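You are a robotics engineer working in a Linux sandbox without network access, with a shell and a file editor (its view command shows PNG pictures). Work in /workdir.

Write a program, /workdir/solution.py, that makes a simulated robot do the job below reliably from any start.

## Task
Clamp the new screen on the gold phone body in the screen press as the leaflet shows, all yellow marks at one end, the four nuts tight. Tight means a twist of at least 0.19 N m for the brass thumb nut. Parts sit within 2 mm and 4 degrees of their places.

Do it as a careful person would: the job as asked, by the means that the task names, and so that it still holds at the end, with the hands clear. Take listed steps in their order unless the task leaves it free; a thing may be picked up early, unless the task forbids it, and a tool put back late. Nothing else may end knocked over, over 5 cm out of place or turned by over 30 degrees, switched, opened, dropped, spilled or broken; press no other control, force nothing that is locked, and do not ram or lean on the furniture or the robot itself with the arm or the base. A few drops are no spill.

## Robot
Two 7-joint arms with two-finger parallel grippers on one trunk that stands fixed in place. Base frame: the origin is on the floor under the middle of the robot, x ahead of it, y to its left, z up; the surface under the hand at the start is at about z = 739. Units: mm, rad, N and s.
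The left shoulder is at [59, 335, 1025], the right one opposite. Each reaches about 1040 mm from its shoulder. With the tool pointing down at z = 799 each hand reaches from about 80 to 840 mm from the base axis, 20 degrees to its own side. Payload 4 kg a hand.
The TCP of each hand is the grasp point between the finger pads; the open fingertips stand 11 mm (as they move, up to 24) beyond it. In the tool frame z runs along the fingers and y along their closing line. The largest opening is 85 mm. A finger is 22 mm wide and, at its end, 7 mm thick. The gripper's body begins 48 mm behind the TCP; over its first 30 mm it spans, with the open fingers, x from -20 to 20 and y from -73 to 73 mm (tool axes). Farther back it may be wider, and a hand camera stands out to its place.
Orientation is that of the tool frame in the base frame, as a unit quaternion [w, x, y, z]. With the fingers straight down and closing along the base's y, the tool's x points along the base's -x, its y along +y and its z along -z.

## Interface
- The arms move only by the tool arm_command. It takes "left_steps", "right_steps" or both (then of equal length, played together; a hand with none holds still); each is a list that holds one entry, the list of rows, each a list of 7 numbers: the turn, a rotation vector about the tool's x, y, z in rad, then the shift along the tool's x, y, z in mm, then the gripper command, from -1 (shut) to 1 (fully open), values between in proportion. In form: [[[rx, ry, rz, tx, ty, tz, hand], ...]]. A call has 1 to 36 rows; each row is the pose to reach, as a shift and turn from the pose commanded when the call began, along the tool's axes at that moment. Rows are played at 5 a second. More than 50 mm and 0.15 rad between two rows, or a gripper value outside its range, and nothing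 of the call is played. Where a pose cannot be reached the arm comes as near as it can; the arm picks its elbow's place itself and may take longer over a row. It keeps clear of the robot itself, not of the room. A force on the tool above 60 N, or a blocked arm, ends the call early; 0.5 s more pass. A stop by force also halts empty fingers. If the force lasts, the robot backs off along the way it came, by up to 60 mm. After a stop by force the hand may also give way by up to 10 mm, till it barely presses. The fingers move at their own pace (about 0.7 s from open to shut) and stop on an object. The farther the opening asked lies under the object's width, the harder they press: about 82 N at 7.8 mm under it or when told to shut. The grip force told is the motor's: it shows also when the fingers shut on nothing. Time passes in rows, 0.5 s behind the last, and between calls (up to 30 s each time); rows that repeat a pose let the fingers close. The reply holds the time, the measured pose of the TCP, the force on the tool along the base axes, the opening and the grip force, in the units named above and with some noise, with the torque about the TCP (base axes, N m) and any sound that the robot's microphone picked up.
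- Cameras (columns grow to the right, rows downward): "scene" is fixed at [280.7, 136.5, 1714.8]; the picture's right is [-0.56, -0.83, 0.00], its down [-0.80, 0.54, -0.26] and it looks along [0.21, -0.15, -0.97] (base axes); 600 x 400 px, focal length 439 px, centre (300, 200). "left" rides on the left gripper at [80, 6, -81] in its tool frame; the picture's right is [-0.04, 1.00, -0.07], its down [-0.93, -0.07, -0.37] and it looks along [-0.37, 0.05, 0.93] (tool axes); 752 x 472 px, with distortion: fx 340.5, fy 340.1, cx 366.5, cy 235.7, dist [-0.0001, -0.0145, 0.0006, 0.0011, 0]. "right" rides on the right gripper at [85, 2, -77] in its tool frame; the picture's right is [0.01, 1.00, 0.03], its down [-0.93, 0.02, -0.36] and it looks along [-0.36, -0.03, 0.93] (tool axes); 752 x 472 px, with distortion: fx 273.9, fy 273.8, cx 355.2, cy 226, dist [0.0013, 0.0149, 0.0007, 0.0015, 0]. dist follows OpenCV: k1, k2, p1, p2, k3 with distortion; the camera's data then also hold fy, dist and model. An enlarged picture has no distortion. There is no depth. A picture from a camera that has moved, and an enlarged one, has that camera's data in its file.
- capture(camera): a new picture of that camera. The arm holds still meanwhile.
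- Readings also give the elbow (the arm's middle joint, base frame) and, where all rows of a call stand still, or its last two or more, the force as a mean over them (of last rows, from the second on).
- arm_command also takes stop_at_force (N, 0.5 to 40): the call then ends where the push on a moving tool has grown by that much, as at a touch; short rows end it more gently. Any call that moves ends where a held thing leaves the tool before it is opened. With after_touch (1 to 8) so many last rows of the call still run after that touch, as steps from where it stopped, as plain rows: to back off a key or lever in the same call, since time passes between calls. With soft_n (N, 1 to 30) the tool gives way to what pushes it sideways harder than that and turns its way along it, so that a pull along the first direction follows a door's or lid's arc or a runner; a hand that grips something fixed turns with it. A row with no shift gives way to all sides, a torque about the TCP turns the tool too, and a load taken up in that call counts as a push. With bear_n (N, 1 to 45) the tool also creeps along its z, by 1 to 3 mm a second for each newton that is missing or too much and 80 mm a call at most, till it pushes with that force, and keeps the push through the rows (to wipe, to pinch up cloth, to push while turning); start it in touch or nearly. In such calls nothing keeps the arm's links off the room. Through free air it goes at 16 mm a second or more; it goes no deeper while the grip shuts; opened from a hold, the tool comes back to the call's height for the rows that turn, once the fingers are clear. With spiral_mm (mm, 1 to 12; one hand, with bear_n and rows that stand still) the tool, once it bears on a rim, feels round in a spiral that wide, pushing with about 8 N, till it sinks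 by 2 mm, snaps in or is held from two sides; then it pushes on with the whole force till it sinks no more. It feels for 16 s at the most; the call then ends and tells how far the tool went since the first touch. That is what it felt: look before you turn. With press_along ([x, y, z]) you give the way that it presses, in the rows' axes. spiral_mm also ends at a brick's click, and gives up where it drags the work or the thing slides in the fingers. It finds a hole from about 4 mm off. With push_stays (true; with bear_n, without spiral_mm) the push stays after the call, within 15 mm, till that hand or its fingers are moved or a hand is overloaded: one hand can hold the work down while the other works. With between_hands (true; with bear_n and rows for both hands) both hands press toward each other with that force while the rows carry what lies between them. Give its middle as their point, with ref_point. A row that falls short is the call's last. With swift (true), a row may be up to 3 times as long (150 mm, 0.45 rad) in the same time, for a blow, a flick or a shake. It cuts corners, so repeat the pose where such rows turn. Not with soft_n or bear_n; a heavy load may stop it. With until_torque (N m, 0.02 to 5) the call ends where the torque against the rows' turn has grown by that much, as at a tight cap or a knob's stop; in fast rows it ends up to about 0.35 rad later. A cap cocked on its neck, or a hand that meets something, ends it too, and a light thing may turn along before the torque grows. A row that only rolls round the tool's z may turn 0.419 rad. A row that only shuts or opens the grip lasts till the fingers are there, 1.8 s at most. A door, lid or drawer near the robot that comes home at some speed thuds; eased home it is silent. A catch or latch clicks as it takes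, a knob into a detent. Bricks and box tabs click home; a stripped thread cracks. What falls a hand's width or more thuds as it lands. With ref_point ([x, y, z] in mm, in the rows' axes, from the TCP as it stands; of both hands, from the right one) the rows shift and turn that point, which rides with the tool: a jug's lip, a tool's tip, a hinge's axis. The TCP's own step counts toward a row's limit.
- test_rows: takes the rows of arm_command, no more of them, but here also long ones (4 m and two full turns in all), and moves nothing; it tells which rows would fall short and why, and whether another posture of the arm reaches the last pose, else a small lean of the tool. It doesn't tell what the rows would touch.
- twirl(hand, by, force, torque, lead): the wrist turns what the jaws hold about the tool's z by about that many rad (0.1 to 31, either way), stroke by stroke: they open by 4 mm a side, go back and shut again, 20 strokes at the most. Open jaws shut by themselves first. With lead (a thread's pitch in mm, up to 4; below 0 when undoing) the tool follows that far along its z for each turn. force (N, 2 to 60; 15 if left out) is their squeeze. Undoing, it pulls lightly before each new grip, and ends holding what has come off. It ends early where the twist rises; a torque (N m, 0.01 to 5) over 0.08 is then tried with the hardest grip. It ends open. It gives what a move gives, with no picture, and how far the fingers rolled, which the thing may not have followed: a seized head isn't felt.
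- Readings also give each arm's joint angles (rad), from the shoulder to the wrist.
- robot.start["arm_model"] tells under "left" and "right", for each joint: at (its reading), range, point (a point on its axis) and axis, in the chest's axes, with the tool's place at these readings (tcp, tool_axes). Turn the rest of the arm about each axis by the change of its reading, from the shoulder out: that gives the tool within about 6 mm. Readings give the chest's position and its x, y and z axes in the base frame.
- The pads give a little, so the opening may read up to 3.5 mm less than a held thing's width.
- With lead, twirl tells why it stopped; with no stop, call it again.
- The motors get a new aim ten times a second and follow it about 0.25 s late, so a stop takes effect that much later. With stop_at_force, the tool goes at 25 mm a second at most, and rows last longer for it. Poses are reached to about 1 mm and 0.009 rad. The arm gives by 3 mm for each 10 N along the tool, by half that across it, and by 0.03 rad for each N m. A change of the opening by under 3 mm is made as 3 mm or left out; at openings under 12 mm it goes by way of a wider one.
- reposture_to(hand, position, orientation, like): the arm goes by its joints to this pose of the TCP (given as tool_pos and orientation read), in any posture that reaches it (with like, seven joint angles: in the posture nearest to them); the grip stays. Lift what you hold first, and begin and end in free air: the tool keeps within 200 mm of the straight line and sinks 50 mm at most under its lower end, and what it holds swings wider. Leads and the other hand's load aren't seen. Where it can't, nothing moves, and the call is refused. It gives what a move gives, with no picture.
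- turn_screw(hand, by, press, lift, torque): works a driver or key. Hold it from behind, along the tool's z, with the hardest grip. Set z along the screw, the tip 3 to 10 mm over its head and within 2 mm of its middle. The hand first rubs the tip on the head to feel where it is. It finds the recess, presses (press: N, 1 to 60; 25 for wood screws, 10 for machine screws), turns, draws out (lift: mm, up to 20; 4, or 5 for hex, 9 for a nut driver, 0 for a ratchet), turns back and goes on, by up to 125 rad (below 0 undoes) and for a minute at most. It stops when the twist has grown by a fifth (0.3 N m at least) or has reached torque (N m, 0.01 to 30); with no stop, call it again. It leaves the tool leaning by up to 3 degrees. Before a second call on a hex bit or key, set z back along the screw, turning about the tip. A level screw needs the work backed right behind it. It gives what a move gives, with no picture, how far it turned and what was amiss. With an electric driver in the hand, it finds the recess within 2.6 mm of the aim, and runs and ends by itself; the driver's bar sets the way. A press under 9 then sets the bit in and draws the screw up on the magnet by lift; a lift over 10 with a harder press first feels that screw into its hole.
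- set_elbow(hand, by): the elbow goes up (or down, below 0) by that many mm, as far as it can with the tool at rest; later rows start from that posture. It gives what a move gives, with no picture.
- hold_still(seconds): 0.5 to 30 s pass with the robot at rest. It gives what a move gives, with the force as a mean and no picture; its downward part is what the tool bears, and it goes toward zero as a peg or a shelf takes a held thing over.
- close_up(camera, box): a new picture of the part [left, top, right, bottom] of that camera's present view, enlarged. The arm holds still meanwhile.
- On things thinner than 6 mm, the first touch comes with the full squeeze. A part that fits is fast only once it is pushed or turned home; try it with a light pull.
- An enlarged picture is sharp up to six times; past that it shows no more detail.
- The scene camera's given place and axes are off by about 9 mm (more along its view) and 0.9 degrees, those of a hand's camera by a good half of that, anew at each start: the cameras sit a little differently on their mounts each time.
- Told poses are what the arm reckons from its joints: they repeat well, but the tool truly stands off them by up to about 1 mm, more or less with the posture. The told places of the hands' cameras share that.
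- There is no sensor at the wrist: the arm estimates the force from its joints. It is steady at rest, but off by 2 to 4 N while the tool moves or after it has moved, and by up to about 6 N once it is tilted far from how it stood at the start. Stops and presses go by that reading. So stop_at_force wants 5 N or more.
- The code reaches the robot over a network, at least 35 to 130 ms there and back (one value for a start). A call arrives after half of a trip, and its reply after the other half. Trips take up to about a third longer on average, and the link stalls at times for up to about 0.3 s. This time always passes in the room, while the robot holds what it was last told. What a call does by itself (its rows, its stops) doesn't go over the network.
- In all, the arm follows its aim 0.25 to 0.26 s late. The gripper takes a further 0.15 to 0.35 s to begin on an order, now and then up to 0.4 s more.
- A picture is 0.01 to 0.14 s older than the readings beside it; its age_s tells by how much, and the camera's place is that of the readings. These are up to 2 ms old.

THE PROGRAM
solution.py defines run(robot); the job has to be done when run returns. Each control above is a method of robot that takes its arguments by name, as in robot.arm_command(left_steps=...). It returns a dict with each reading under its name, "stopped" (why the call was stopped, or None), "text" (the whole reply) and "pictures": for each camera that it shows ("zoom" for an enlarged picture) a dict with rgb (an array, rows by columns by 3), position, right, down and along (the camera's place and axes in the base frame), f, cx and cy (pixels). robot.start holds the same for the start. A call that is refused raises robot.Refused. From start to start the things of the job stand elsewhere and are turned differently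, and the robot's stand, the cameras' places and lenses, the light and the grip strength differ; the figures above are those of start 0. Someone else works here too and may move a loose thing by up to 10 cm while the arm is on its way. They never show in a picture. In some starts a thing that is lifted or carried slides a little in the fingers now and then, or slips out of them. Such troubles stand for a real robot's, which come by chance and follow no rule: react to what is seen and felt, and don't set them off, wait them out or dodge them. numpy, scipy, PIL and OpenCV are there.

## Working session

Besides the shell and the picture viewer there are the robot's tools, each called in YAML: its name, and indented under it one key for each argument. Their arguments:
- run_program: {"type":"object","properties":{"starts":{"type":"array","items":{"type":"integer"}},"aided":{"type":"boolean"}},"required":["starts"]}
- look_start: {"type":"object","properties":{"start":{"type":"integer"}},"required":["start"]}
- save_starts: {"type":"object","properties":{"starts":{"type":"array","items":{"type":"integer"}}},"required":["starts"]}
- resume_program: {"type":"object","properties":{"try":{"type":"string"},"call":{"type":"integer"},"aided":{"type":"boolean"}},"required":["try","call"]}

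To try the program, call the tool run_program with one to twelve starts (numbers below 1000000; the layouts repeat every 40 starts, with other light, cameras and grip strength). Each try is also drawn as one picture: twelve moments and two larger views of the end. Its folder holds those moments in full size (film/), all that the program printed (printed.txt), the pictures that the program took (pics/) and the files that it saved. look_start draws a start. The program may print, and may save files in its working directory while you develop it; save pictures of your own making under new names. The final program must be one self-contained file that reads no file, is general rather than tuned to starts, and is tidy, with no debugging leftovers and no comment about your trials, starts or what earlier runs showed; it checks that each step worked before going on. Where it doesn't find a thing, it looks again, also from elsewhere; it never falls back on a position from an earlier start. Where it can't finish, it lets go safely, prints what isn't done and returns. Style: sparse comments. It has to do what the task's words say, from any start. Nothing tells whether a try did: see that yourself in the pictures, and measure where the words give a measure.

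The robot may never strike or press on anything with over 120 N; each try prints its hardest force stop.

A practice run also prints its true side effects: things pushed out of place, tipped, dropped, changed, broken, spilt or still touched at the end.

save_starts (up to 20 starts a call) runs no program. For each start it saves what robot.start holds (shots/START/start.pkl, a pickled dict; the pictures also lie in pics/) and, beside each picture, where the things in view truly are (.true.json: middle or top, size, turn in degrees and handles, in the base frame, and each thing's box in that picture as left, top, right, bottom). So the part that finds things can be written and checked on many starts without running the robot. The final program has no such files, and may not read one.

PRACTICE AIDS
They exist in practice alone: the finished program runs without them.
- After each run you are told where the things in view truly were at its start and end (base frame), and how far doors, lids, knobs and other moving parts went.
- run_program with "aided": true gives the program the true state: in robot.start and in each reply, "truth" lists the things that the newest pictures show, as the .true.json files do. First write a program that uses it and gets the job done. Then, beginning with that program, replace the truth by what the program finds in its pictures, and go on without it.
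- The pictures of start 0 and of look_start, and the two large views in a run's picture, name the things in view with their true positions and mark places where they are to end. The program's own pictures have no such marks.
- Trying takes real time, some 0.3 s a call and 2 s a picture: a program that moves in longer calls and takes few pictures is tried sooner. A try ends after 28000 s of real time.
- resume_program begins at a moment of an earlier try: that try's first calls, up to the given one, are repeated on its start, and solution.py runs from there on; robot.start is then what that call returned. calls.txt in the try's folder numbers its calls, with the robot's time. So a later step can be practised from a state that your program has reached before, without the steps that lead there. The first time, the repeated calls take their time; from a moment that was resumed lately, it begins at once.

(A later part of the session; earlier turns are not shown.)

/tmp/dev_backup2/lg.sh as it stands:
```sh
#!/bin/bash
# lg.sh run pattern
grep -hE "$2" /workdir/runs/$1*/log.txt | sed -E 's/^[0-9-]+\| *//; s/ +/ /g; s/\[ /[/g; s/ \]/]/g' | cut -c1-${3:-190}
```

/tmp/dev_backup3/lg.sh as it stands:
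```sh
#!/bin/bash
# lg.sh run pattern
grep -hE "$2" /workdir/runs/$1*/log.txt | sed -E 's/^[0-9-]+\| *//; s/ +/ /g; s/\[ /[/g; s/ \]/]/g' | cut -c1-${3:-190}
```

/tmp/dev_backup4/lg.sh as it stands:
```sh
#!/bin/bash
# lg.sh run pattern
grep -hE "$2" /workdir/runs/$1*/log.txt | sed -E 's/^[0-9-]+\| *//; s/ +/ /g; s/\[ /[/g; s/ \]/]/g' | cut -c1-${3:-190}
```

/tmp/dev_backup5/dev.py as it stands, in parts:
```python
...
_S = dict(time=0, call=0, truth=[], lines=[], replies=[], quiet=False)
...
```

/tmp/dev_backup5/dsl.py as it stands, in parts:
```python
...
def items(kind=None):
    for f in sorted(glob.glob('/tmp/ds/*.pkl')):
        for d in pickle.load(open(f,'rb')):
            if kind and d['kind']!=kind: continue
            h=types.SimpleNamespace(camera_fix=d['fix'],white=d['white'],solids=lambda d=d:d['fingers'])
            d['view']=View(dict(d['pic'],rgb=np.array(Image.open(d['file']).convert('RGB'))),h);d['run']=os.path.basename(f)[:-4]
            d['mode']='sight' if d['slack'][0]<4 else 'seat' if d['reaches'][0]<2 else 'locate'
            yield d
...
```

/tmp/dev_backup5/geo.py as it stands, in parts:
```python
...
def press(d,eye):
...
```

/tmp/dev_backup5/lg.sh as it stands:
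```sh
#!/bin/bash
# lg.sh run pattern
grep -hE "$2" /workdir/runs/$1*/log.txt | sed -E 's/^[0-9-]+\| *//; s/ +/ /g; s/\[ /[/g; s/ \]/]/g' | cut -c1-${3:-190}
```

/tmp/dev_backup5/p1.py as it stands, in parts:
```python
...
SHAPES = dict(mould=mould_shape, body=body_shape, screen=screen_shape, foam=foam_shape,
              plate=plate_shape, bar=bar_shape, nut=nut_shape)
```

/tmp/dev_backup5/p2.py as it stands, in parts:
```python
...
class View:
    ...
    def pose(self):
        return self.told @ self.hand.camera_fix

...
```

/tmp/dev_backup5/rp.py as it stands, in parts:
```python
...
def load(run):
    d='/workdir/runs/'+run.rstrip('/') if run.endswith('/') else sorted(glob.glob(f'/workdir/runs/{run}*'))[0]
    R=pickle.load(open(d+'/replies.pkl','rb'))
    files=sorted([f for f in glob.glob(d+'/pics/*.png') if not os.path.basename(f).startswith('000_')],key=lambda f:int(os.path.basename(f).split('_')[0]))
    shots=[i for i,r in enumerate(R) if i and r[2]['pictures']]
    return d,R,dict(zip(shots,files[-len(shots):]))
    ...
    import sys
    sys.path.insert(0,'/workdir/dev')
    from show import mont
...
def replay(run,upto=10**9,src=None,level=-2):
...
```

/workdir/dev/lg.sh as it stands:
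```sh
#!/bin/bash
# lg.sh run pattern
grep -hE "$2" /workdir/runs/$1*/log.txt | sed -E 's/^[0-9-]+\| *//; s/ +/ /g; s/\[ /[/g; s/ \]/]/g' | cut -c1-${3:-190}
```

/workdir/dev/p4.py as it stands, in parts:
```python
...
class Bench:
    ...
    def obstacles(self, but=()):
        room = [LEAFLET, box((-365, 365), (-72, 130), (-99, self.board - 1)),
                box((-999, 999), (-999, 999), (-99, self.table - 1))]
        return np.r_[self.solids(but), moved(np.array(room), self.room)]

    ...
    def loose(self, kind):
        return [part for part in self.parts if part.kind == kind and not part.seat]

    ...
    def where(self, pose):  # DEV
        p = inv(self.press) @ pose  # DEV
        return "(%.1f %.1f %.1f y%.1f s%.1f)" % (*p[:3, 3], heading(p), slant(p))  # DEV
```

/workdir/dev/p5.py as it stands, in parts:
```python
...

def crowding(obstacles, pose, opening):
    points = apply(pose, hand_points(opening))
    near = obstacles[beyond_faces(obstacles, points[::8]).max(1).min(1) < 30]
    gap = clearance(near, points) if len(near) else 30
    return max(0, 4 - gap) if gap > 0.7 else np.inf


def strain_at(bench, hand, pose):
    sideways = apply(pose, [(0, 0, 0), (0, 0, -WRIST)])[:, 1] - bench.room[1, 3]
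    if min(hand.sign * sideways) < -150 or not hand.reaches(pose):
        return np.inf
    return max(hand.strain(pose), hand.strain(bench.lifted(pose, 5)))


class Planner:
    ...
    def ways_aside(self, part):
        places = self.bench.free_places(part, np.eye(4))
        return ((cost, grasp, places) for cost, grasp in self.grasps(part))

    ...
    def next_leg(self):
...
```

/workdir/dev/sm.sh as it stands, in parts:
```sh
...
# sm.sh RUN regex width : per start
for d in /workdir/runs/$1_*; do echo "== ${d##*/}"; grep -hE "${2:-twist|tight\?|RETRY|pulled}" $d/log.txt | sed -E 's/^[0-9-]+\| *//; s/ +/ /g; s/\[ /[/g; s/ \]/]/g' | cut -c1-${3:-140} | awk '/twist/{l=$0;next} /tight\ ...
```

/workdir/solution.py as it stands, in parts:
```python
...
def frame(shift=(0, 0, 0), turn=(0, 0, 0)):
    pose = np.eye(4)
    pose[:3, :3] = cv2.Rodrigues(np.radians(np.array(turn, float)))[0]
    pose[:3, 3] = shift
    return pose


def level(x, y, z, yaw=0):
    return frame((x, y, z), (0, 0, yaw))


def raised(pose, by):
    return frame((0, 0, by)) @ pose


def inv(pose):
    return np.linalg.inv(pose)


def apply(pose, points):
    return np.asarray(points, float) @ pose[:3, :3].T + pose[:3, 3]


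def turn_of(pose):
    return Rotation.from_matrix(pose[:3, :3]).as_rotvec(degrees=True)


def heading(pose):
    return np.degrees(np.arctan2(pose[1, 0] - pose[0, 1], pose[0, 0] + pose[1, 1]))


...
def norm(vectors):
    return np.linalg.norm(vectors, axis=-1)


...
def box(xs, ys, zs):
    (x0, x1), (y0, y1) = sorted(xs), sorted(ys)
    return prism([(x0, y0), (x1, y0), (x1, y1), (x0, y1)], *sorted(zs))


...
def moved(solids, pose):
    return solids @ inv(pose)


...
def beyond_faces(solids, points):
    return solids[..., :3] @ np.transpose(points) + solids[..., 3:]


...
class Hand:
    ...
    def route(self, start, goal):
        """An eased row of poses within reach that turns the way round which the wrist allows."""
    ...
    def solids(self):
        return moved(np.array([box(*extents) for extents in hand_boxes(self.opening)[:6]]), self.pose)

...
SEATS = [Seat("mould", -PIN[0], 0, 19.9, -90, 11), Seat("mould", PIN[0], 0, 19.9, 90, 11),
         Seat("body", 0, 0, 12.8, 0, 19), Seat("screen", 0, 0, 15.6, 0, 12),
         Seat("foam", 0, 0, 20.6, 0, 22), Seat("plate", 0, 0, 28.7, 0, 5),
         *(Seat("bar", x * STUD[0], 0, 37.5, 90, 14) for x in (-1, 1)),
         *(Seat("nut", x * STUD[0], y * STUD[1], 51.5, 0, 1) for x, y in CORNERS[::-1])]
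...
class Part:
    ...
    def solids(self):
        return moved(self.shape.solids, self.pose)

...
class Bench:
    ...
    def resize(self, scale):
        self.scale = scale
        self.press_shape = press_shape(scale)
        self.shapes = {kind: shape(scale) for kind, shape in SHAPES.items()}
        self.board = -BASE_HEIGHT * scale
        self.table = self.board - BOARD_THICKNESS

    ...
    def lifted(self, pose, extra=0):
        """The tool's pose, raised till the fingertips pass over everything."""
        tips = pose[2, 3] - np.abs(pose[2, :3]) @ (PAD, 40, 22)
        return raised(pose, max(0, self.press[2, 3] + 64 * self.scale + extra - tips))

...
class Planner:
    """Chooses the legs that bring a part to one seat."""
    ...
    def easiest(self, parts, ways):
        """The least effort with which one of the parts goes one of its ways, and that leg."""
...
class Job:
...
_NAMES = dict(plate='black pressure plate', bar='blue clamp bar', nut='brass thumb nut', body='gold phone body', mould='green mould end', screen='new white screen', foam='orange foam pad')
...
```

View /tmp/m.png

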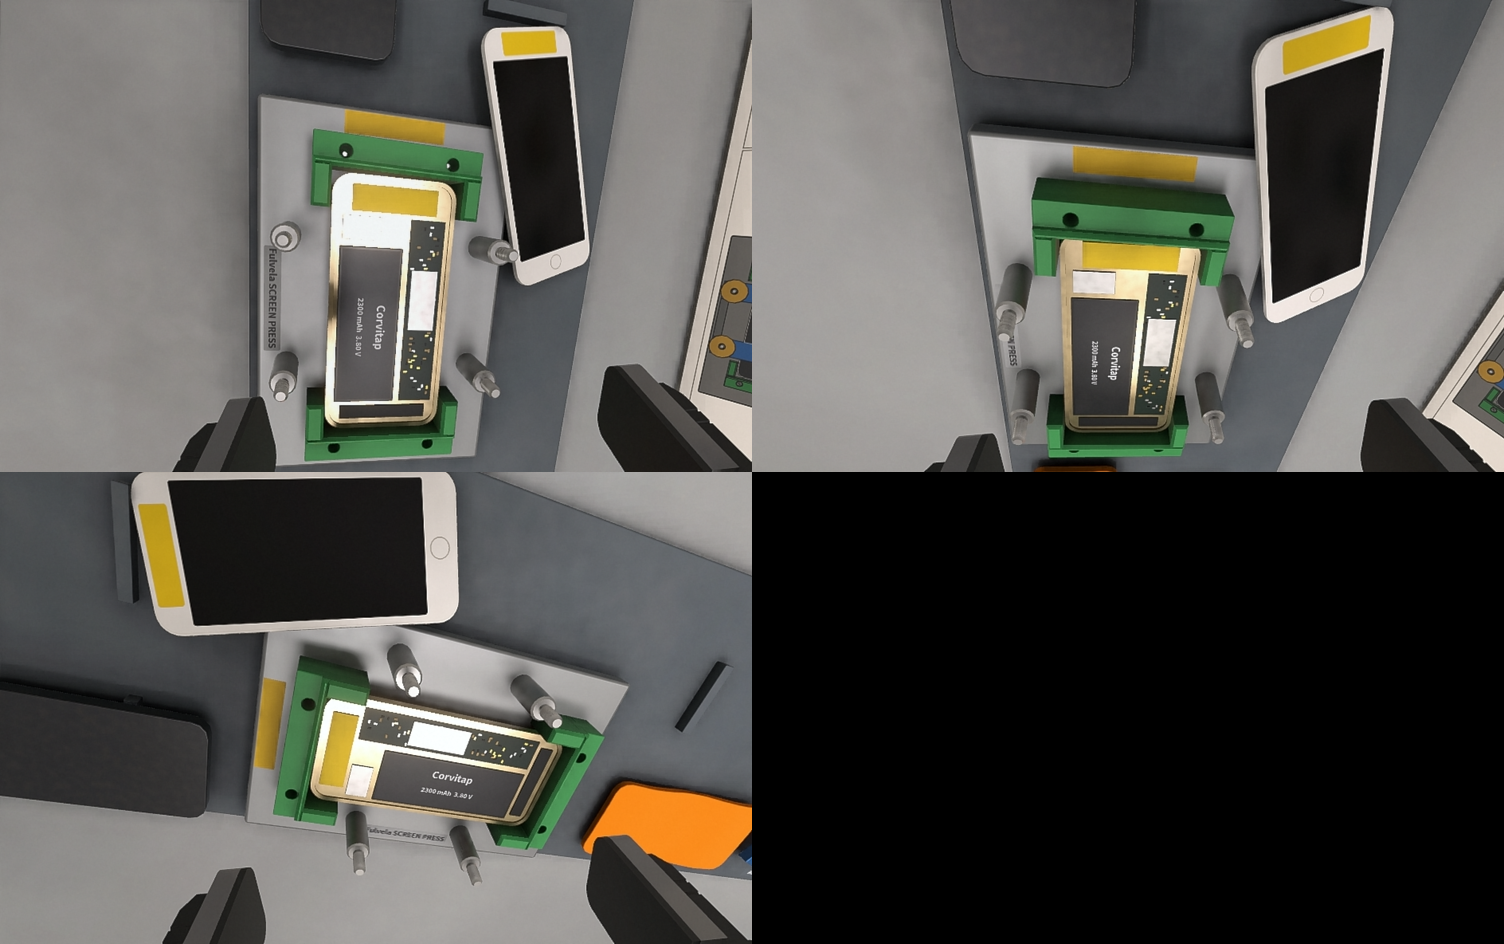

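```bash
cd /workdir && which gcc g++ cc clang; nproc; python -c "import numba" ; cat dev/t2.py; cat > /tmp/why.py <<'EOF'
import sys;sys.path.insert(0,'/workdir/dev')
from rp import *
from collections import Counter
G,job,fits=replay('021_start10')
b=job.bench;P=G['Planner'](b,G['SEATS'][3]);part=b.loose('screen')[0]
print(b.where(part.pose))
obs=b.obstacles()
for ways in (P.ways_to_seat,P.ways_to_tip):
    c=Counter()
    for hand in b.hands:
        for cost,g,places in ways(part):
            s=part.pose@g.pose
            r=G['strain_at'](b,hand,s)<np.inf; k=G['crowding'](obs,s,g.opening)<np.inf
            c[hand.side,'reach' if r else 'far','free' if k else 'hit',len(places)>0]+=1
    print(ways.__name__,dict(c))
EOF
python /tmp/why.py
```

```text
2
# planner on the true layouts
import sys,json,pickle,time
sys.path.insert(0,'/workdir')
from solution import *
import solution as S
nm={v:k for k,v in S._NAMES.items()}
class R: Refused=KeyError
for s in map(int,sys.argv[1:] or range(20)):
    r=R();r.start=pickle.load(open(f'/workdir/shots/{s}/start.pkl','rb'))
    T={(t['name'],tuple(t['centre'])):t for c in('scene','left','right') for t in json.load(open(f'/workdir/shots/{s}/pics/000_{c}.true.json'))['things']}.values()
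    job=Job(r);b=job.bench;t0=time.time();b.find_press();t1=time.time()
    P=[t for t in T if t['name']=='screen press']
    if P:
        P=P[0];sc=P['size'][0]/184;PP=level(*P['centre'][:2],P['foot_top_z'][0]+13*sc,P['yaw'])
        e=(b.press-PP)[:3,3].round();b.room=b.press=PP;b.resize(sc)
    print(s,b.press[:3,3].round(),'sc %.2f'%b.scale,e,'%.1fs'%(t1-t0),end=' | ')
    for h in b.hands:
        print(sum(b.viewpoint(h,apply(b.press,(0,0,10)),*st) is not None for st in ((300, 40, -15), (175, 45, 12), (175, 110, -12), (175, 175, -38), (185, 240, -5),(250, 300, -30))),
          sum(b.viewpoint(h,apply(b.press,(-h.sign*x,20,0)),310,ro,-10) is not None for x in(145,235) for ro in (45,310)),end=' ')
    for t in T:
        k=nm.get(t['name'])
        if not k: continue
        sh=b.shapes[k];p=level(*t['centre'],t['yaw']+(90 if k=='bar' else 0))
        if k=='mould': p=level(*t['centre'],t['yaw']+MY)@frame((0,-8.6*b.scale,7.9*b.scale)) if (MY:=-90) else 0
        else: p=raised(p,sh.height/2)
        b.parts.append(Part(k,sh,p))
    for seat in SEATS:
        parts=[p for p in b.parts if p.kind==seat.kind and not p.seat]
        if not parts: print('?',end=' ');continue
        t0=time.time();pl=Planner(b,seat);e,leg=pl.easiest(parts,pl.ways_to_seat)
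        o=''
        if e>16:
            d,f=pl.easiest(parts,pl.ways_aside);o='R%.0f'%d
            leg=leg or f
        if leg is None: print(seat.kind,'NONE',end=' ');continue
        if seat.kind=='nut': o+='a%d'%(7.5*max(len(turning_arc(leg.hand,b.press@pl.places[0],pinch_pose(PINCHES['nut'][0],b.scale,0,t))) for t in(0,-12,-20,-27)))
        print('%s%s:%.0f/t%.0f,%.0f%s%s'%(seat.kind[:2],leg.hand.side[0].upper(),e,*np.degrees(np.arcsin(leg.grasp.pose[2,:2]))+.01,'w%.0f'%leg.grasp.width if seat.kind=='mould' else '',o),end=' ')
        leg.part.seat=seat;leg.part.pose=b.press@pl.places[0]
    print('%.1fs'%(time.time()-t1))
Trying the screen again: it slipped out of the fingers
giveup the screen cannot be reached
(-77.5 77.9 -1.4 y16.6 s18.4)
ways_to_seat {('left', 'far', 'hit', True): 4284, ('left', 'reach', 'hit', True): 982, ('left', 'reach', 'free', True): 10, ('left', 'far', 'free', True): 16, ('right', 'far', 'hit', True): 5266, ('right', 'far', 'free', True): 26}
ways_to_tip {('left', 'far', 'hit', True): 283, ('left', 'reach', 'hit', True): 311, ('right', 'far', 'hit', True): 594}which: no gcc in (/usr/local/sbin:/usr/local/bin:/usr/sbin:/usr/bin:/sbin:/bin)
which: no g++ in (/usr/local/sbin:/usr/local/bin:/usr/sbin:/usr/bin:/sbin:/bin)
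which: no cc in (/usr/local/sbin:/usr/local/bin:/usr/sbin:/usr/bin:/sbin:/bin)
which: no clang in (/usr/local/sbin:/usr/local/bin:/usr/sbin:/usr/bin:/sbin:/bin)
Traceback (most recent call last):
  File "<string>", line 1, in <module>
    import numba
ModuleNotFoundError: No module named 'numba'
```

```bash
cd /workdir && dev/lg.sh 021_start8 'press|RETRY|plan|gripped|twist|pulled' 150 | tail -62
```

```text
95 176.7 plan screen ways_to_seat 10.3 left w 55/66 [-2.45 0. 17.46] tilt 7 lean -0 roll 303 | tilt 7 lean -0 roll 117 | (-0.0 0.0 14.9 y0.0 s0.0)
100 190.2 gripped screen 55.3 55.1 [0.2 -0.6 2.8] [-0.23 -0.19 0.96]
105 199.7 press 0.87 [0.04 -0.17 0.18] -0.01
111 208.7 press 0.88 [-0.02 -0.03 0.06] 0.03
111 208.7 plan foam ways_to_seat 3.7 right w 54/65 [-0. 0. 15.56] tilt -0 lean 0 roll 101 | tilt -0 lean 0 roll 116 | (0.0 0.0 19.6 y0.0 s0.0)
124 240.6 press 0.66 [0.53 -1.33 0.12] 0.11
133 254.7 press 0.88 [0.05 -0.19 -0.22] -0.03
133 254.7 plan plate ways_to_seat 2.6 right w 54/65 [-0. 0. 13.65] tilt -0 lean 0 roll 99 | tilt -0 lean 0 roll 116 | (-0.0 -0.0 27.4 y0.0 s0.0)
137 263.1 gripped plate 54.2 54.5 [-0.6 1. 2.] [-0.01 -0.9 1.08]
141 267.9 press 0.89 [-0.17 0.27 -0.13] 0.01
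147 275.6 press 0.87 [0.05 -0.14 -0.02] -0.03
147 275.6 plan bar ways_to_seat 4.4 right w 19/30 [0. -0. 18.92] tilt -0 lean 0 roll 181 | tilt 0 lean 0 roll 208 | (-30.5 0.0 35.8 y90.0 s0.0)
151 285.1 gripped bar 19.1 19.1 [-0.6 -0.2 2.4] [0.34 0.39 -0.36]
155 290.6 press 0.84 [0.04 0.07 0.04] 0.02
161 298.4 press 0.86 [-0.2 0.11 0.16] -0.02
161 298.4 plan bar ways_to_seat 6.9 left w 19/30 [-5.92 0. 20.85] tilt 14 lean -0 roll 192 | tilt 14 lean 0 roll 221 | (30.5 0.0 35.8 y90.0 s0.0)
166 310.9 gripped bar 19.1 19.1 [-0.7 1. 0.8] [-0.01 -0.06 -0.24]
170 316.4 press 0.87 [-0.16 1.33 -0.16] 0.03
176 324.8 press 0.85 [0. -0.42 -0.2] -0.14
176 324.8 plan nut ways_to_seat 5.1 right w 24/34 [-1.48 -2.56 14.42] tilt 7 lean 0 roll 212 | tilt 7 lean 0 roll 204 | (30.5 45.8 49.1 y30.0 s0.0)
181 338.1 gripped nut 23.8 18.2 [0.4 -1.1 0.9] [0.31 -0.28 -0.65]
182 339.3 RETRY nut the fingers did not get hold
189 351.5 plan nut ways_to_seat 4.5 right w 24/34 [-0. -2.95 14.42] tilt 7 lean -0 roll 232 | tilt 7 lean 0 roll 204 | (30.5 45.8 49.1 y0.0 s0.0)
193 361.9 gripped nut 23.8 24.8 [1.5 2.8 2.8] [1.07 1.25 2.09]
197 369.9 press 0.84 [0.21 -0.88 0.25] 0.16
204 384.1 pulled 0.00 [-1.2 -1.9 -2.2] height 3.68
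215 421.3 twist [0. -0.05] [24.1 24.1] -0.03 base 0.03
216 422.4 twist [0. -0.05 0.1] [24.1 24.1 24.1] 0.02 base 0.03
217 423.4 twist [0. -0.05 0.1 -0.02] [24.1 24.1 24.1 24.1] 0.04 base 0.03
218 424.5 twist [0. -0.05 0.1 -0.02 0.1] [24.1 24.1 24.1 24.1 24.1] 0.04 base 0.03
237 489.5 twist [0. 0.63] [24.4 24.4] 0.31 base 0.06
238 490.5 twist [0. 0.63 0.56] [24.4 24.4 24.4] 0.59 base 0.06
241 493.4 press 0.84 [0.26 -0.4 0.47] -0.40
241 493.4 plan nut ways_to_seat 3.9 right w 24/34 [0. 0. 13.26] tilt -0 lean -0 roll 203 | tilt 0 lean 0 roll 205 | (30.5 -45.8 49.1 y30.0 s0.0)
245 503.6 gripped nut 23.8 24.1 [-0.3 0.4 1.] [-0.76 0.28 -0.19]
249 510.0 press 0.80 [0.17 -0.09 -0.12] -0.11
256 523.4 pulled 0.00 [-1.8 0.9 -0.4] height 3.49
283 613.8 twist [0. 0.25] [22.8 22.8] 0.13 base 0.09
284 614.8 twist [0. 0.25 0.31] [22.8 22.8 22.8] 0.28 base 0.09
285 616.1 twist [0. 0.25 0.31 0.06] [22.8 22.8 22.8 22.8] 0.28 base 0.09
286 617.1 twist [0. 0.25 0.31 0.06 0.44] [22.8 22.8 22.8 22.8 22.8] 0.28 base 0.09
287 618.2 twist [0. 0.25 0.31 0.06 0.44 0.56] [22.8 22.8 22.8 22.8 22.8 22.8] 0.50 base 0.09
290 620.9 press 0.84 [-0.4 0.1 -0.19] -2.75
290 620.9 plan nut ways_to_seat 6.1 left w 24/34 [2.93 -5.08 15.2] tilt 14 lean 0 roll 227 | tilt 14 lean 0 roll 210 | (-30.5 45.8 49.1 y-30.0 s0.0)
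295 633.6 gripped nut 23.8 24.8 [0.2 0.4 0.2] [-0.23 0.14 -0.33]
299 639.1 press 0.80 [-0.49 1.43 0.29] -0.10
305 651.0 pulled 0.00 [-1. 1.3 -1.8] height 3.95
324 702.4 twist [0. 0.13] [24.1 24.1] 0.06 base 0.07
325 703.5 twist [0. 0.13 -0.09] [24.1 24.1 24.1] 0.06 base 0.07
326 704.5 twist [0. 0.13 -0.09 0.04] [24.1 24.1 24.1 24.1] 0.06 base 0.07
327 705.6 twist [0. 0.13 -0.09 0.04 0.11] [24.1 24.1 24.1 24.1 24.1] 0.07 base 0.07
371 829.1 twist [0. 0.25] [24.8 24.8] 0.12 base 0.07
372 830.9 twist [0. 0.25 0.48] [24.8 24.8 24.8] 0.36 base 0.07
373 832.0 twist [0. 0.25 0.48 0.55] [24.8 24.8 24.8 24.8] 0.51 base 0.07
376 834.9 press 0.80 [0.09 0.13 0.09] 0.24
376 834.9 plan nut ways_to_seat 3.3 left w 24/34 [-0. 0. 13.26] tilt 0 lean 0 roll 212 | tilt 0 lean 0 roll 208 | (-30.5 -45.8 49.1 y-30.0 s0.0)
380 843.4 gripped nut 23.8 23.8 [0.9 0.9 0.2] [0.55 -0.34 -0.09]
384 848.8 press 0.90 [0.15 0.13 0.52] -0.02
391 863.4 pulled 0.00 [0.8 0.6 -1.] height 3.80
418 954.2 twist [0. 0.23] [24.8 24.8] 0.12 base 0.09
419 955.3 twist [0. 0.23 0.64] [24.8 24.8 24.8] 0.44 base 0.09
422 958.2 press 0.91 [0.94 -1.91 0.45] -2.10
```

```bash
cd /workdir && for d in runs/01[3-9]_* runs/02*; do grep -hE "gripped|bunched|RETRY|inspect|locate" $d/log.txt 2>/dev/null | sed -E 's/^[0-9-]+\| *//; s/ +/ /g' | awk -v d=${d##*/} '/locate/{l=$4" "$5" "$6" "$8} /RETRY.*slipped/{s=1;next} s&&/inspect/{print d, l, "->", $12,$13,$14,$15,$16; s=0}'; done
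cat >> /tmp/why.py <<'EOF'
after=b.obstacles([part]);hand=b.hands[0]
for cost,g,places in P.ways_aside(part):
    s=part.pose@g.pose
    if G['strain_at'](b,hand,s)<np.inf and G['crowding'](obs,s,g.opening)<np.inf:
        ends=[b.press@p@g.pose for p in places]
        print(g.pinch,g.opening,np.degrees(np.arcsin(g.pose[2,:2])).round(),len(places),sum(G['strain_at'](b,hand,e)<np.inf for e in ends),sum(G['crowding'](after,e,int(g.width+7))<np.inf for e in ends))
EOF
python /tmp/why.py | tail -10
```

```text
015_start10 mould (71.4 -20.9 y9.7 -> (98.6 -102.7 0.3 y-6.9 s0.1)
015_start10 nut (19.6 11.7 y23.0 ->     
015_start10 nut (34.5 44.7 y-155.4 -> (41.3 28.4 28.7 y-137.9 s179.6)
015_start10 nut (-156.5 -148.5 y-150.8 -> (-156.6 -148.0 -5.3 y-88.3 s1.2)
015_start4 nut (38.7 -55.6 y-1.5 ->     
015_start4 nut (35.4 -59.0 y-0.0 ->     
015_start4 nut (40.7 -52.8 y-0.2 ->     
015_start4 nut (-6.0 48.8 y0.1 ->     
015_start4 nut (0.0 30.3 y4.2 ->     
015_start4 nut (0.9 25.0 y-9.2 ->     
015_start4 nut (-75.4 -86.8 y-0.1 ->     
015_start4 nut (-32.0 -50.2 y83.7 ->     
015_start4 nut (-11.1 -142.3 y-4.8 -> (23.1 -106.5 -4.9 y-11.1 s0.3)
015_start4 nut (-6.5 -57.4 y0.4 ->     
015_start4 nut (18.1 -127.7 y-16.4 ->     
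017_start5 mould (-36.5 92.8 y16.3 -> (-36.3 84.8 7.3 y20.3 s0.1)
017_start5 nut (247.0 89.8 y-75.6 -> (247.1 91.2 1.9 y134.8 s0.5)
019_start13 nut (-331.9 40.2 y-30.7 -> (-331.7 40.2 0.9 y12.6 s1.4)
019_start9 plate (176.8 62.3 y-0.0 -> (176.1 64.5 3.1 y2.7 s0.2)
020_start2 nut (336.8 57.4 y3.7 -> (223.6 16.0 1.1 y13.2 s0.5)
020_start7 screen (-176.8 64.7 y2.3 -> (-87.4 42.6 13.8 y1.9 s23.1)
020_start7 screen (-87.5 43.0 y2.0 -> (-7.2 5.6 21.2 y-12.6 s5.3)
020_start9 plate (177.1 62.5 y-0.0 -> (1.9 -9.1 33.4 y-177.9 s2.3)
021_start10 screen (-179.0 56.7 y-14.8 -> (-77.5 77.9 -1.4 y16.6 s18.4)
021_start16 nut (347.4 48.5 y-0.1 -> (347.1 47.3 0.1 y161.0 s0.9)
021_start3 body (179.1 63.4 y167.1 -> (123.3 42.8 6.7 y-103.5 s5.8)
(-20, 0, 0, 58, 2.6, 5.657142857142857) 68 [-28.   8.] 16 8 0
(-20, 0, 0, 58, 2.6, 5.657142857142857) 68 [28. -8.] 16 7 0
(-35, 0, 0, 58, 2.6, 7.8) 68 [-7.  8.] 16 8 0
(-35, 0, 0, 58, 2.6, 7.8) 68 [-14.   8.] 16 7 0
(-35, 0, 0, 58, 2.6, 7.8) 68 [-21.   8.] 16 6 0
(-35, 0, 0, 58, 2.6, 7.8) 68 [-28.   8.] 16 7 0
(-35, 0, 0, 58, 2.6, 7.8) 68 [ 7. -8.] 16 8 0
(-35, 0, 0, 58, 2.6, 7.8) 68 [14. -8.] 16 7 0
(-35, 0, 0, 58, 2.6, 7.8) 68 [21. -8.] 16 6 0
(-35, 0, 0, 58, 2.6, 7.8) 68 [28. -8.] 16 6 0
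```

```bash
cd /workdir && cat > dev/lay.py <<'EOF'
# true layouts as Bench objects
import sys,json,pickle,time,copy
sys.path.insert(0,'/workdir')
from solution import *
import solution as S
nm={v:k for k,v in S._NAMES.items()}
class R: Refused=KeyError
_c={}
def bench(s,upto):
    if s not in _c:
        r=R();r.start=pickle.load(open(f'/workdir/shots/{s}/start.pkl','rb'))
        T=list({(t['name'],tuple(t['centre'])):t for c in('scene','left','right') for t in json.load(open(f'/workdir/shots/{s}/pics/000_{c}.true.json'))['things']}.values())
        _c[s]=Job(r).bench,T
    b,T=_c[s];b.parts=[]
    P=[t for t in T if t['name']=='screen press']
    if not P: return None,None,None
    P=P[0];sc=P['size'][0]/184;b.room=b.press=level(*P['centre'][:2],P['foot_top_z'][0]+13*sc,P['yaw']);b.resize(sc)
    rails=[]
    for t in T:
        k=nm.get(t['name'])
        if not k: continue
        sh=b.shapes[k];p=level(*t['centre'],t['yaw']+(90 if k=='bar' else 0))
        p=level(*t['centre'],t['yaw']-90)@frame((0,-8.6*sc,7.9*sc)) if k=='mould' else raised(p,sh.height/2)
        b.parts.append(Part(k,sh,p))
        if k not in('mould','nut','foam'):
            q=level(*p[:2,3],b.press[2,3]+b.board,heading(p));w=12 if k=='bar' else 24
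            rails+=[moved(box((x-2.5,x+2.5),(-w,w),(-5,7.3)),q) for x in(-35,35)]
    for seat in SEATS[:upto]:
        ps=b.loose(seat.kind)
        if not ps: b.parts.append(Part(seat.kind,b.shapes[seat.kind],np.eye(4)));ps=b.parts[-1:]
        pose=b.press@level(*sc*np.array(seat[1:4]),seat.yaw)
        p=min(ps,key=lambda p:norm((p.pose-pose)[:3,3]));p.seat,p.pose=seat,pose
    seat=SEATS[upto];pose=b.press@level(*sc*np.array(seat[1:4]),seat.yaw)
    return b,min(b.loose(seat.kind),key=lambda p:norm((p.pose-pose)[:3,3]),default=None),np.array(rails)
EOF
cat > dev/fall.py <<'EOF'
# fall.py seed count : resting poses of dropped parts
import sys;sys.path.insert(0,'/workdir/dev')
from lay import *
from scipy.spatial import HalfspaceIntersection
from scipy.optimize import linprog
def wire(sol,pitch):
    H=np.unique(sol.round(6),axis=0)
    c=linprog([0,0,0,-1],np.c_[H[:,:3],np.ones(len(H))],-H[:,3],bounds=[(None,None)]*4).x[:3]
    V=np.unique(HalfspaceIntersection(H,c).intersections.round(3),axis=0)
    on=np.abs(V@H[:,:3].T+H[:,3])<0.02;out=[V]
    for i,j in zip(*np.nonzero(np.triu(on*1@on.T*1,1)>=2)):
        n=int(norm(V[i]-V[j])/pitch)
        if n: out.append(np.linspace(V[i],V[j],n+2)[1:-1])
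    return np.concatenate(out)
def cross(a,b): return a[...,[1,2,0]]*b[...,[2,0,1]]-a[...,[2,0,1]]*b[...,[1,2,0]]
def settle(part,pose,v,w,obs,OP,mu):
    own=part.shape.solids;P=np.concatenate([wire(s,14) for s in own]);com=(P.min(0)+P.max(0))/2
    if part.kind=='mould': com[1]=4
    d=np.ptp(P,axis=0)**2;Ii=12/(d.sum()-d);P=P-com;own=moved(own,frame(-com))
    c,Rm=apply(pose,com),pose[:3,:3];dt=1.5e-4;calm=0
    for it in range(9000):
        if it%12==0:
            a,i=np.nonzero(beyond_faces(obs,P@Rm.T+c).max(1)<3);A,Pi=obs[a],P[i]
            a,j=np.nonzero(beyond_faces(own,(OP-c)@Rm).max(1)<3);B,Oj=own[a],OP[j]
            calm=calm+1 if norm(v)<6 and norm(w)<0.15 else 0
            if calm>15: break
        r=Pi@Rm.T;D=(A[:,:,:3]@(r+c)[:,:,None])[...,0]+A[:,:,3];k=D.argmax(1);ar=np.arange(len(k));d1,n1=-D[ar,k],A[ar,k,:3]
        q=Oj-c;D=(B[:,:,:3]@(q@Rm)[:,:,None])[...,0]+B[:,:,3];k=D.argmax(1);ar=np.arange(len(k));d2,n2=-D[ar,k],-B[ar,k,:3]@Rm.T
        d=np.concatenate([d1,d2]);m=d>0;v=v+(0,0,-9810*dt)
        if m.any():
            d,n,r=d[m],np.concatenate([n1,n2])[m],np.concatenate([r,q])[m]
            u=v+cross(w,r);un=(u*n).sum(1);N=np.maximum(1.5e6*d-1500*un,0)/len(d);ut=u-un[:,None]*n
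            F=N[:,None]*(n-mu*ut/np.maximum(np.sqrt((ut*ut).sum(1)),np.maximum(3,4*mu*N*len(d)*dt))[:,None])
            v=v+F.sum(0)*dt;w=w+Rm@(Ii*(cross(r,F).sum(0)@Rm))*dt;w=w*0.9995
        c=c+v*dt;Rm=cv2.Rodrigues(w*dt)[0]@Rm
    out=np.eye(4);out[:3,:3]=Rm;out[:3,3]=c
    return out@frame(-com)
if __name__=='__main__':
    rng=np.random.default_rng(int(sys.argv[1]));res=[]
    while len(res)<int(sys.argv[2]):
        s,k=int(rng.integers(20)),int(rng.choice([0,1,2,2,3,3,5,6,7,8,9,10,11]))
        b,part,rails=bench(s,k)
        if not part or not len(rails): continue
        pl=Planner(b,SEATS[k]);e,leg=pl.easiest([part],pl.ways_to_seat)
        if not leg: continue
        path=leg.hand.route(*(b.lifted(p@leg.grasp.pose) for p in(part.pose,b.press@leg.place)))
        sol=np.r_[b.solids([part]),rails];OP=np.concatenate([wire(x,4) for x in sol])
        obs=np.r_[sol,moved(np.array([box((-365,365),(-72,130),(-99,b.board)),box((-999,999),(-999,999),(-99,b.table))]),b.room)]
        for _ in range(3):
            i=rng.integers(len(path)-1);v=(path[i+1]-path[i])[:3,3]*5;w=np.radians(turn_of(path[i+1]@inv(path[i])))*5;u=rng.uniform(0,.2)
            pose=frame(v*u)@path[i]@inv(leg.grasp.pose)@frame(turn=rng.normal(0,3,3))
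            near=beyond_faces(obs,[pose[:3,3]]).max(1)[:,0]<160
            end=settle(part,pose,v,w+rng.normal(0,.7,3),obs[near],OP[norm((OP-pose[:3,3])[:,:2])<150],rng.uniform(.35,.8))
            res.append((s,k,end));print(s,k,part.kind,b.where(pose),b.where(end),flush=True)
        pickle.dump(res,open(f'/workdir/dev/falls{sys.argv[1]}.pkl','wb'))
EOF
export OMP_NUM_THREADS=1 OPENBLAS_NUM_THREADS=1; (timeout 550 python dev/fall.py 1 330 > /tmp/f1.txt 2>&1 &) ; timeout 550 python dev/fall.py 2 330 > /tmp/f2.txt 2>&1; wc -l /tmp/f1.txt /tmp/f2.txt; head -24 /tmp/f2.txt
```

```text
  330 /tmp/f1.txt
  330 /tmp/f2.txt
  660 total
16 2 body (-144.0 -18.9 69.0 y-165.3 s9.1) (-140.1 -17.9 4.7 y-159.5 s2.5)
16 2 body (-111.6 -14.7 69.0 y-132.6 s1.4) (-112.1 -14.3 12.0 y-125.3 s19.6)
16 2 body (-100.5 -13.2 69.0 y-113.8 s2.6) (-103.7 -9.5 14.0 y-101.0 s21.4)
7 6 bar (-66.3 4.1 62.8 y-90.6 s5.2) (-114.3 2.4 -4.8 y-92.4 s0.0)
7 6 bar (-53.6 2.6 62.8 y-90.3 s3.6) (-47.7 1.5 34.4 y-96.8 s0.9)
7 6 bar (-97.8 7.6 62.8 y-97.7 s4.0) (-100.0 5.2 -12.3 y73.1 s180.0)
6 9 nut (149.6 -2.9 74.6 y34.9 s7.2) (124.4 -10.3 1.0 y61.4 s0.0)
6 9 nut (184.0 10.6 74.6 y32.6 s2.0) (161.0 1.7 1.0 y61.8 s0.0)
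6 9 nut (118.5 -15.1 74.6 y41.7 s2.6) (129.7 -17.6 -13.2 y-113.3 s180.0)
18 1 mould (46.7 110.4 81.1 y178.9 s3.4) (49.2 101.1 6.7 y150.8 s0.0)
18 1 mould (67.6 4.0 81.1 y94.7 s5.0) (51.7 -1.3 25.8 y88.6 s18.0)
18 1 mould (46.6 111.6 81.1 y176.8 s2.9) (48.0 104.8 6.7 y164.1 s0.0)
5 0 mould (-66.1 14.4 74.3 y-106.7 s5.8) (-73.4 11.2 24.7 y-117.6 s27.5)
5 0 mould (-49.6 75.6 74.3 y-141.2 s2.9) (-45.1 78.3 16.2 y-131.1 s17.6)
5 0 mould (-60.9 33.2 74.3 y-119.4 s3.1) (-72.2 50.6 7.4 y-132.9 s128.3)
8 7 bar (78.1 3.2 64.3 y88.7 s2.9) (110.3 1.6 -4.9 y93.6 s0.0)
8 7 bar (136.3 7.0 64.3 y85.3 s1.6) (109.4 7.3 -3.0 y71.9 s90.0)
8 7 bar (212.2 12.1 64.3 y87.3 s4.4) (189.1 10.6 -4.9 y85.0 s0.0)
17 1 mould (65.8 0.2 77.9 y83.3 s2.5) (52.2 3.1 26.2 y87.9 s22.9)
17 1 mould (75.0 51.8 77.9 y56.5 s3.1) (67.7 58.2 20.0 y67.2 s23.6)
17 1 mould (77.5 67.6 77.9 y44.0 s5.1) (77.6 75.8 15.4 y52.1 s12.8)
18 11 nut (-202.2 -32.0 71.7 y-107.5 s6.2) (-178.2 -32.8 1.0 y-100.4 s0.0)
18 11 nut (-262.3 -26.8 71.7 y-106.5 s7.1) (-223.7 -65.3 -12.7 y-140.7 s180.0)
18 11 nut (-32.8 -46.8 71.7 y-120.8 s7.9) (-95.8 -99.3 -18.4 y-150.8 s180.0)
```

```bash
cd /workdir && cat > dev/cov.py <<'EOF'
# cov.py file [kinds] : planner coverage on resting poses
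import sys;sys.path.insert(0,'/workdir/dev')
from lay import *
from collections import defaultdict
from multiprocessing import Pool
def setup(case):
    s,k,pose=case
    b,part,rails=bench(s,k);b.parts.remove(part);part=Part(part.kind,part.shape,pose);b.parts.append(part)
    for p in b.loose(part.kind):
        if p is not part: p.seat=True
    return b,part,Planner(b,SEATS[k])
def one(case):
    b,part,pl=setup(case);S._S['lines'].clear();t=time.process_time()
    try:
        leg=pl.next_leg();how='aside' if leg.aside else 'seat'
        if 'ways_to_tip' in S._S['lines'][-1]: how='tip'
        if len(leg)!=5: how='push'
    except GiveUp: how='NONE'
    return part.kind,how,b.where(part.pose),time.process_time()-t
def cases(): return [c for i in(1,2) for c in pickle.load(open(f'/workdir/dev/falls{i}.pkl','rb'))]
if __name__=='__main__':
    C=[(i,c) for i,c in enumerate(cases()) if SEATS[c[1]].kind in (sys.argv[1:] or SHAPES)]
    with Pool(2) as p: out=p.map(one,[c for _,c in C],8)
    t=defaultdict(Counter)
    for (i,c),(k,how,w,dt) in sorted(zip(C,out),key=lambda x:x[1][0]):
        t[k][how]+=1
        if how=='NONE': print(i,'start',c[0],'seat',c[1],k,w)
    for k in t: print(k,dict(t[k]),'max cpu %.1f'%max(o[3] for o in out if o[0]==k))
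    pickle.dump([(i,o) for (i,c),o in zip(C,out)],open('/tmp/cov.pkl','wb'))
EOF
export OMP_NUM_THREADS=1 OPENBLAS_NUM_THREADS=1; time timeout 570 python dev/cov.py
```

```text
63 start 12 seat 7 bar (81.6 0.4 7.3 y-91.1 s0.0)
218 start 15 seat 7 bar (104.5 -4.9 -4.8 y96.8 s0.0)
220 start 1 seat 7 bar (123.2 -0.8 -5.5 y-90.9 s0.0)
222 start 8 seat 7 bar (107.1 4.8 -4.9 y92.6 s0.0)
224 start 8 seat 7 bar (107.3 3.6 -4.9 y91.9 s0.0)
257 start 0 seat 6 bar (-104.7 -1.1 -5.1 y-89.5 s0.0)
287 start 11 seat 7 bar (110.5 3.0 -5.0 y92.5 s0.0)
302 start 16 seat 7 bar (100.9 0.7 -4.8 y-85.6 s0.0)
335 start 7 seat 6 bar (-100.0 5.2 -4.8 y-88.3 s0.0)
345 start 8 seat 7 bar (110.3 1.6 -4.9 y93.6 s0.0)
358 start 12 seat 7 bar (82.8 0.6 7.3 y-89.4 s0.0)
392 start 7 seat 7 bar (108.9 -1.1 -4.8 y89.3 s0.0)
435 start 5 seat 6 bar (-116.1 -0.7 -5.2 y-85.8 s0.0)
436 start 5 seat 6 bar (-109.3 4.9 -5.2 y-94.4 s0.0)
440 start 18 seat 6 bar (-102.7 4.5 -5.0 y-87.5 s0.0)
530 start 4 seat 6 bar (-103.1 3.4 -5.0 y91.8 s0.0)
628 start 11 seat 6 bar (-111.4 -1.4 -0.6 y-98.7 s41.2)
646 start 16 seat 7 bar (111.6 -0.7 -4.8 y-89.7 s0.0)
550 start 15 seat 2 body (-123.9 -14.7 -7.2 y-93.8 s166.6)
54 start 5 seat 0 mould (-70.1 45.1 12.6 y-86.3 s93.8)
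240 start 13 seat 1 mould (55.5 138.5 -6.6 y16.4 s73.9)
659 start 10 seat 0 mould (-32.3 152.0 1.1 y-11.3 s0.0)
39 start 3 seat 11 nut (-69.9 -55.7 -0.0 y176.2 s180.0)
76 start 18 seat 8 nut (7.1 51.0 -0.0 y20.4 s180.0)
77 start 18 seat 8 nut (58.1 52.2 -0.0 y-15.8 s180.0)
101 start 13 seat 10 nut (-1.5 53.3 -0.0 y174.7 s180.0)
110 start 0 seat 10 nut (-44.8 76.1 -13.0 y32.3 s180.0)
154 start 1 seat 8 nut (64.8 57.9 17.3 y170.4 s51.6)
197 start 18 seat 10 nut (-41.8 77.4 1.0 y-129.4 s0.0)
206 start 8 seat 11 nut (-59.6 -52.5 -0.0 y-153.9 s180.0)
305 start 9 seat 10 nut (-64.1 59.2 -0.0 y-2.5 s180.0)
356 start 4 seat 11 nut (-1.8 -56.5 -0.0 y-177.7 s180.0)
433 start 4 seat 8 nut (-1.7 42.0 -0.0 y-179.6 s180.0)
477 start 13 seat 10 nut (-37.4 77.6 -13.4 y-126.9 s180.0)
517 start 18 seat 10 nut (-58.1 52.0 -0.0 y38.3 s180.0)
532 start 6 seat 11 nut (-6.5 -56.3 -0.0 y169.3 s180.0)
535 start 2 seat 8 nut (53.0 166.1 -3.9 y-119.6 s6.5)
555 start 8 seat 8 nut (1.1 45.1 -0.0 y30.9 s180.0)
562 start 17 seat 8 nut (40.5 67.5 -5.6 y-6.1 s146.3)
563 start 17 seat 8 nut (29.9 71.6 -12.3 y113.3 s180.0)
574 start 0 seat 9 nut (-1.6 -52.2 -0.0 y-138.7 s180.0)
607 start 11 seat 11 nut (-10.8 -51.6 -0.0 y-177.7 s180.0)
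35 start 13 seat 3 screen (-132.5 38.7 -2.0 y158.6 s168.3)
103 start 18 seat 3 screen (-125.2 27.0 -7.5 y-89.6 s169.3)
192 start 11 seat 3 screen (-122.8 13.8 -7.4 y-88.7 s169.1)
193 start 11 seat 3 screen (-99.4 23.5 5.8 y-90.0 s35.2)
194 start 11 seat 3 screen (-102.3 33.5 2.0 y-95.9 s25.7)
296 start 4 seat 3 screen (-126.0 19.0 -6.6 y-69.7 s170.1)
609 start 9 seat 3 screen (-107.2 40.0 6.9 y-97.2 s36.5)
611 start 9 seat 3 screen (-142.1 35.2 -6.7 y-91.5 s179.1)
bar {'seat': 86, 'NONE': 18, 'tip': 10} max cpu 4.4
body {'tip': 7, 'seat': 127, 'aside': 3, 'NONE': 1} max cpu 5.2
mould {'aside': 1, 'seat': 62, 'tip': 24, 'NONE': 3} max cpu 2.4
nut {'tip': 75, 'seat': 100, 'NONE': 20} max cpu 4.1
plate {'seat': 51} max cpu 0.9
screen {'seat': 60, 'NONE': 8, 'aside': 3, 'tip': 1} max cpu 6.6
real	3m44.593s
user	7m23.680s
sys	0m0.409s
```

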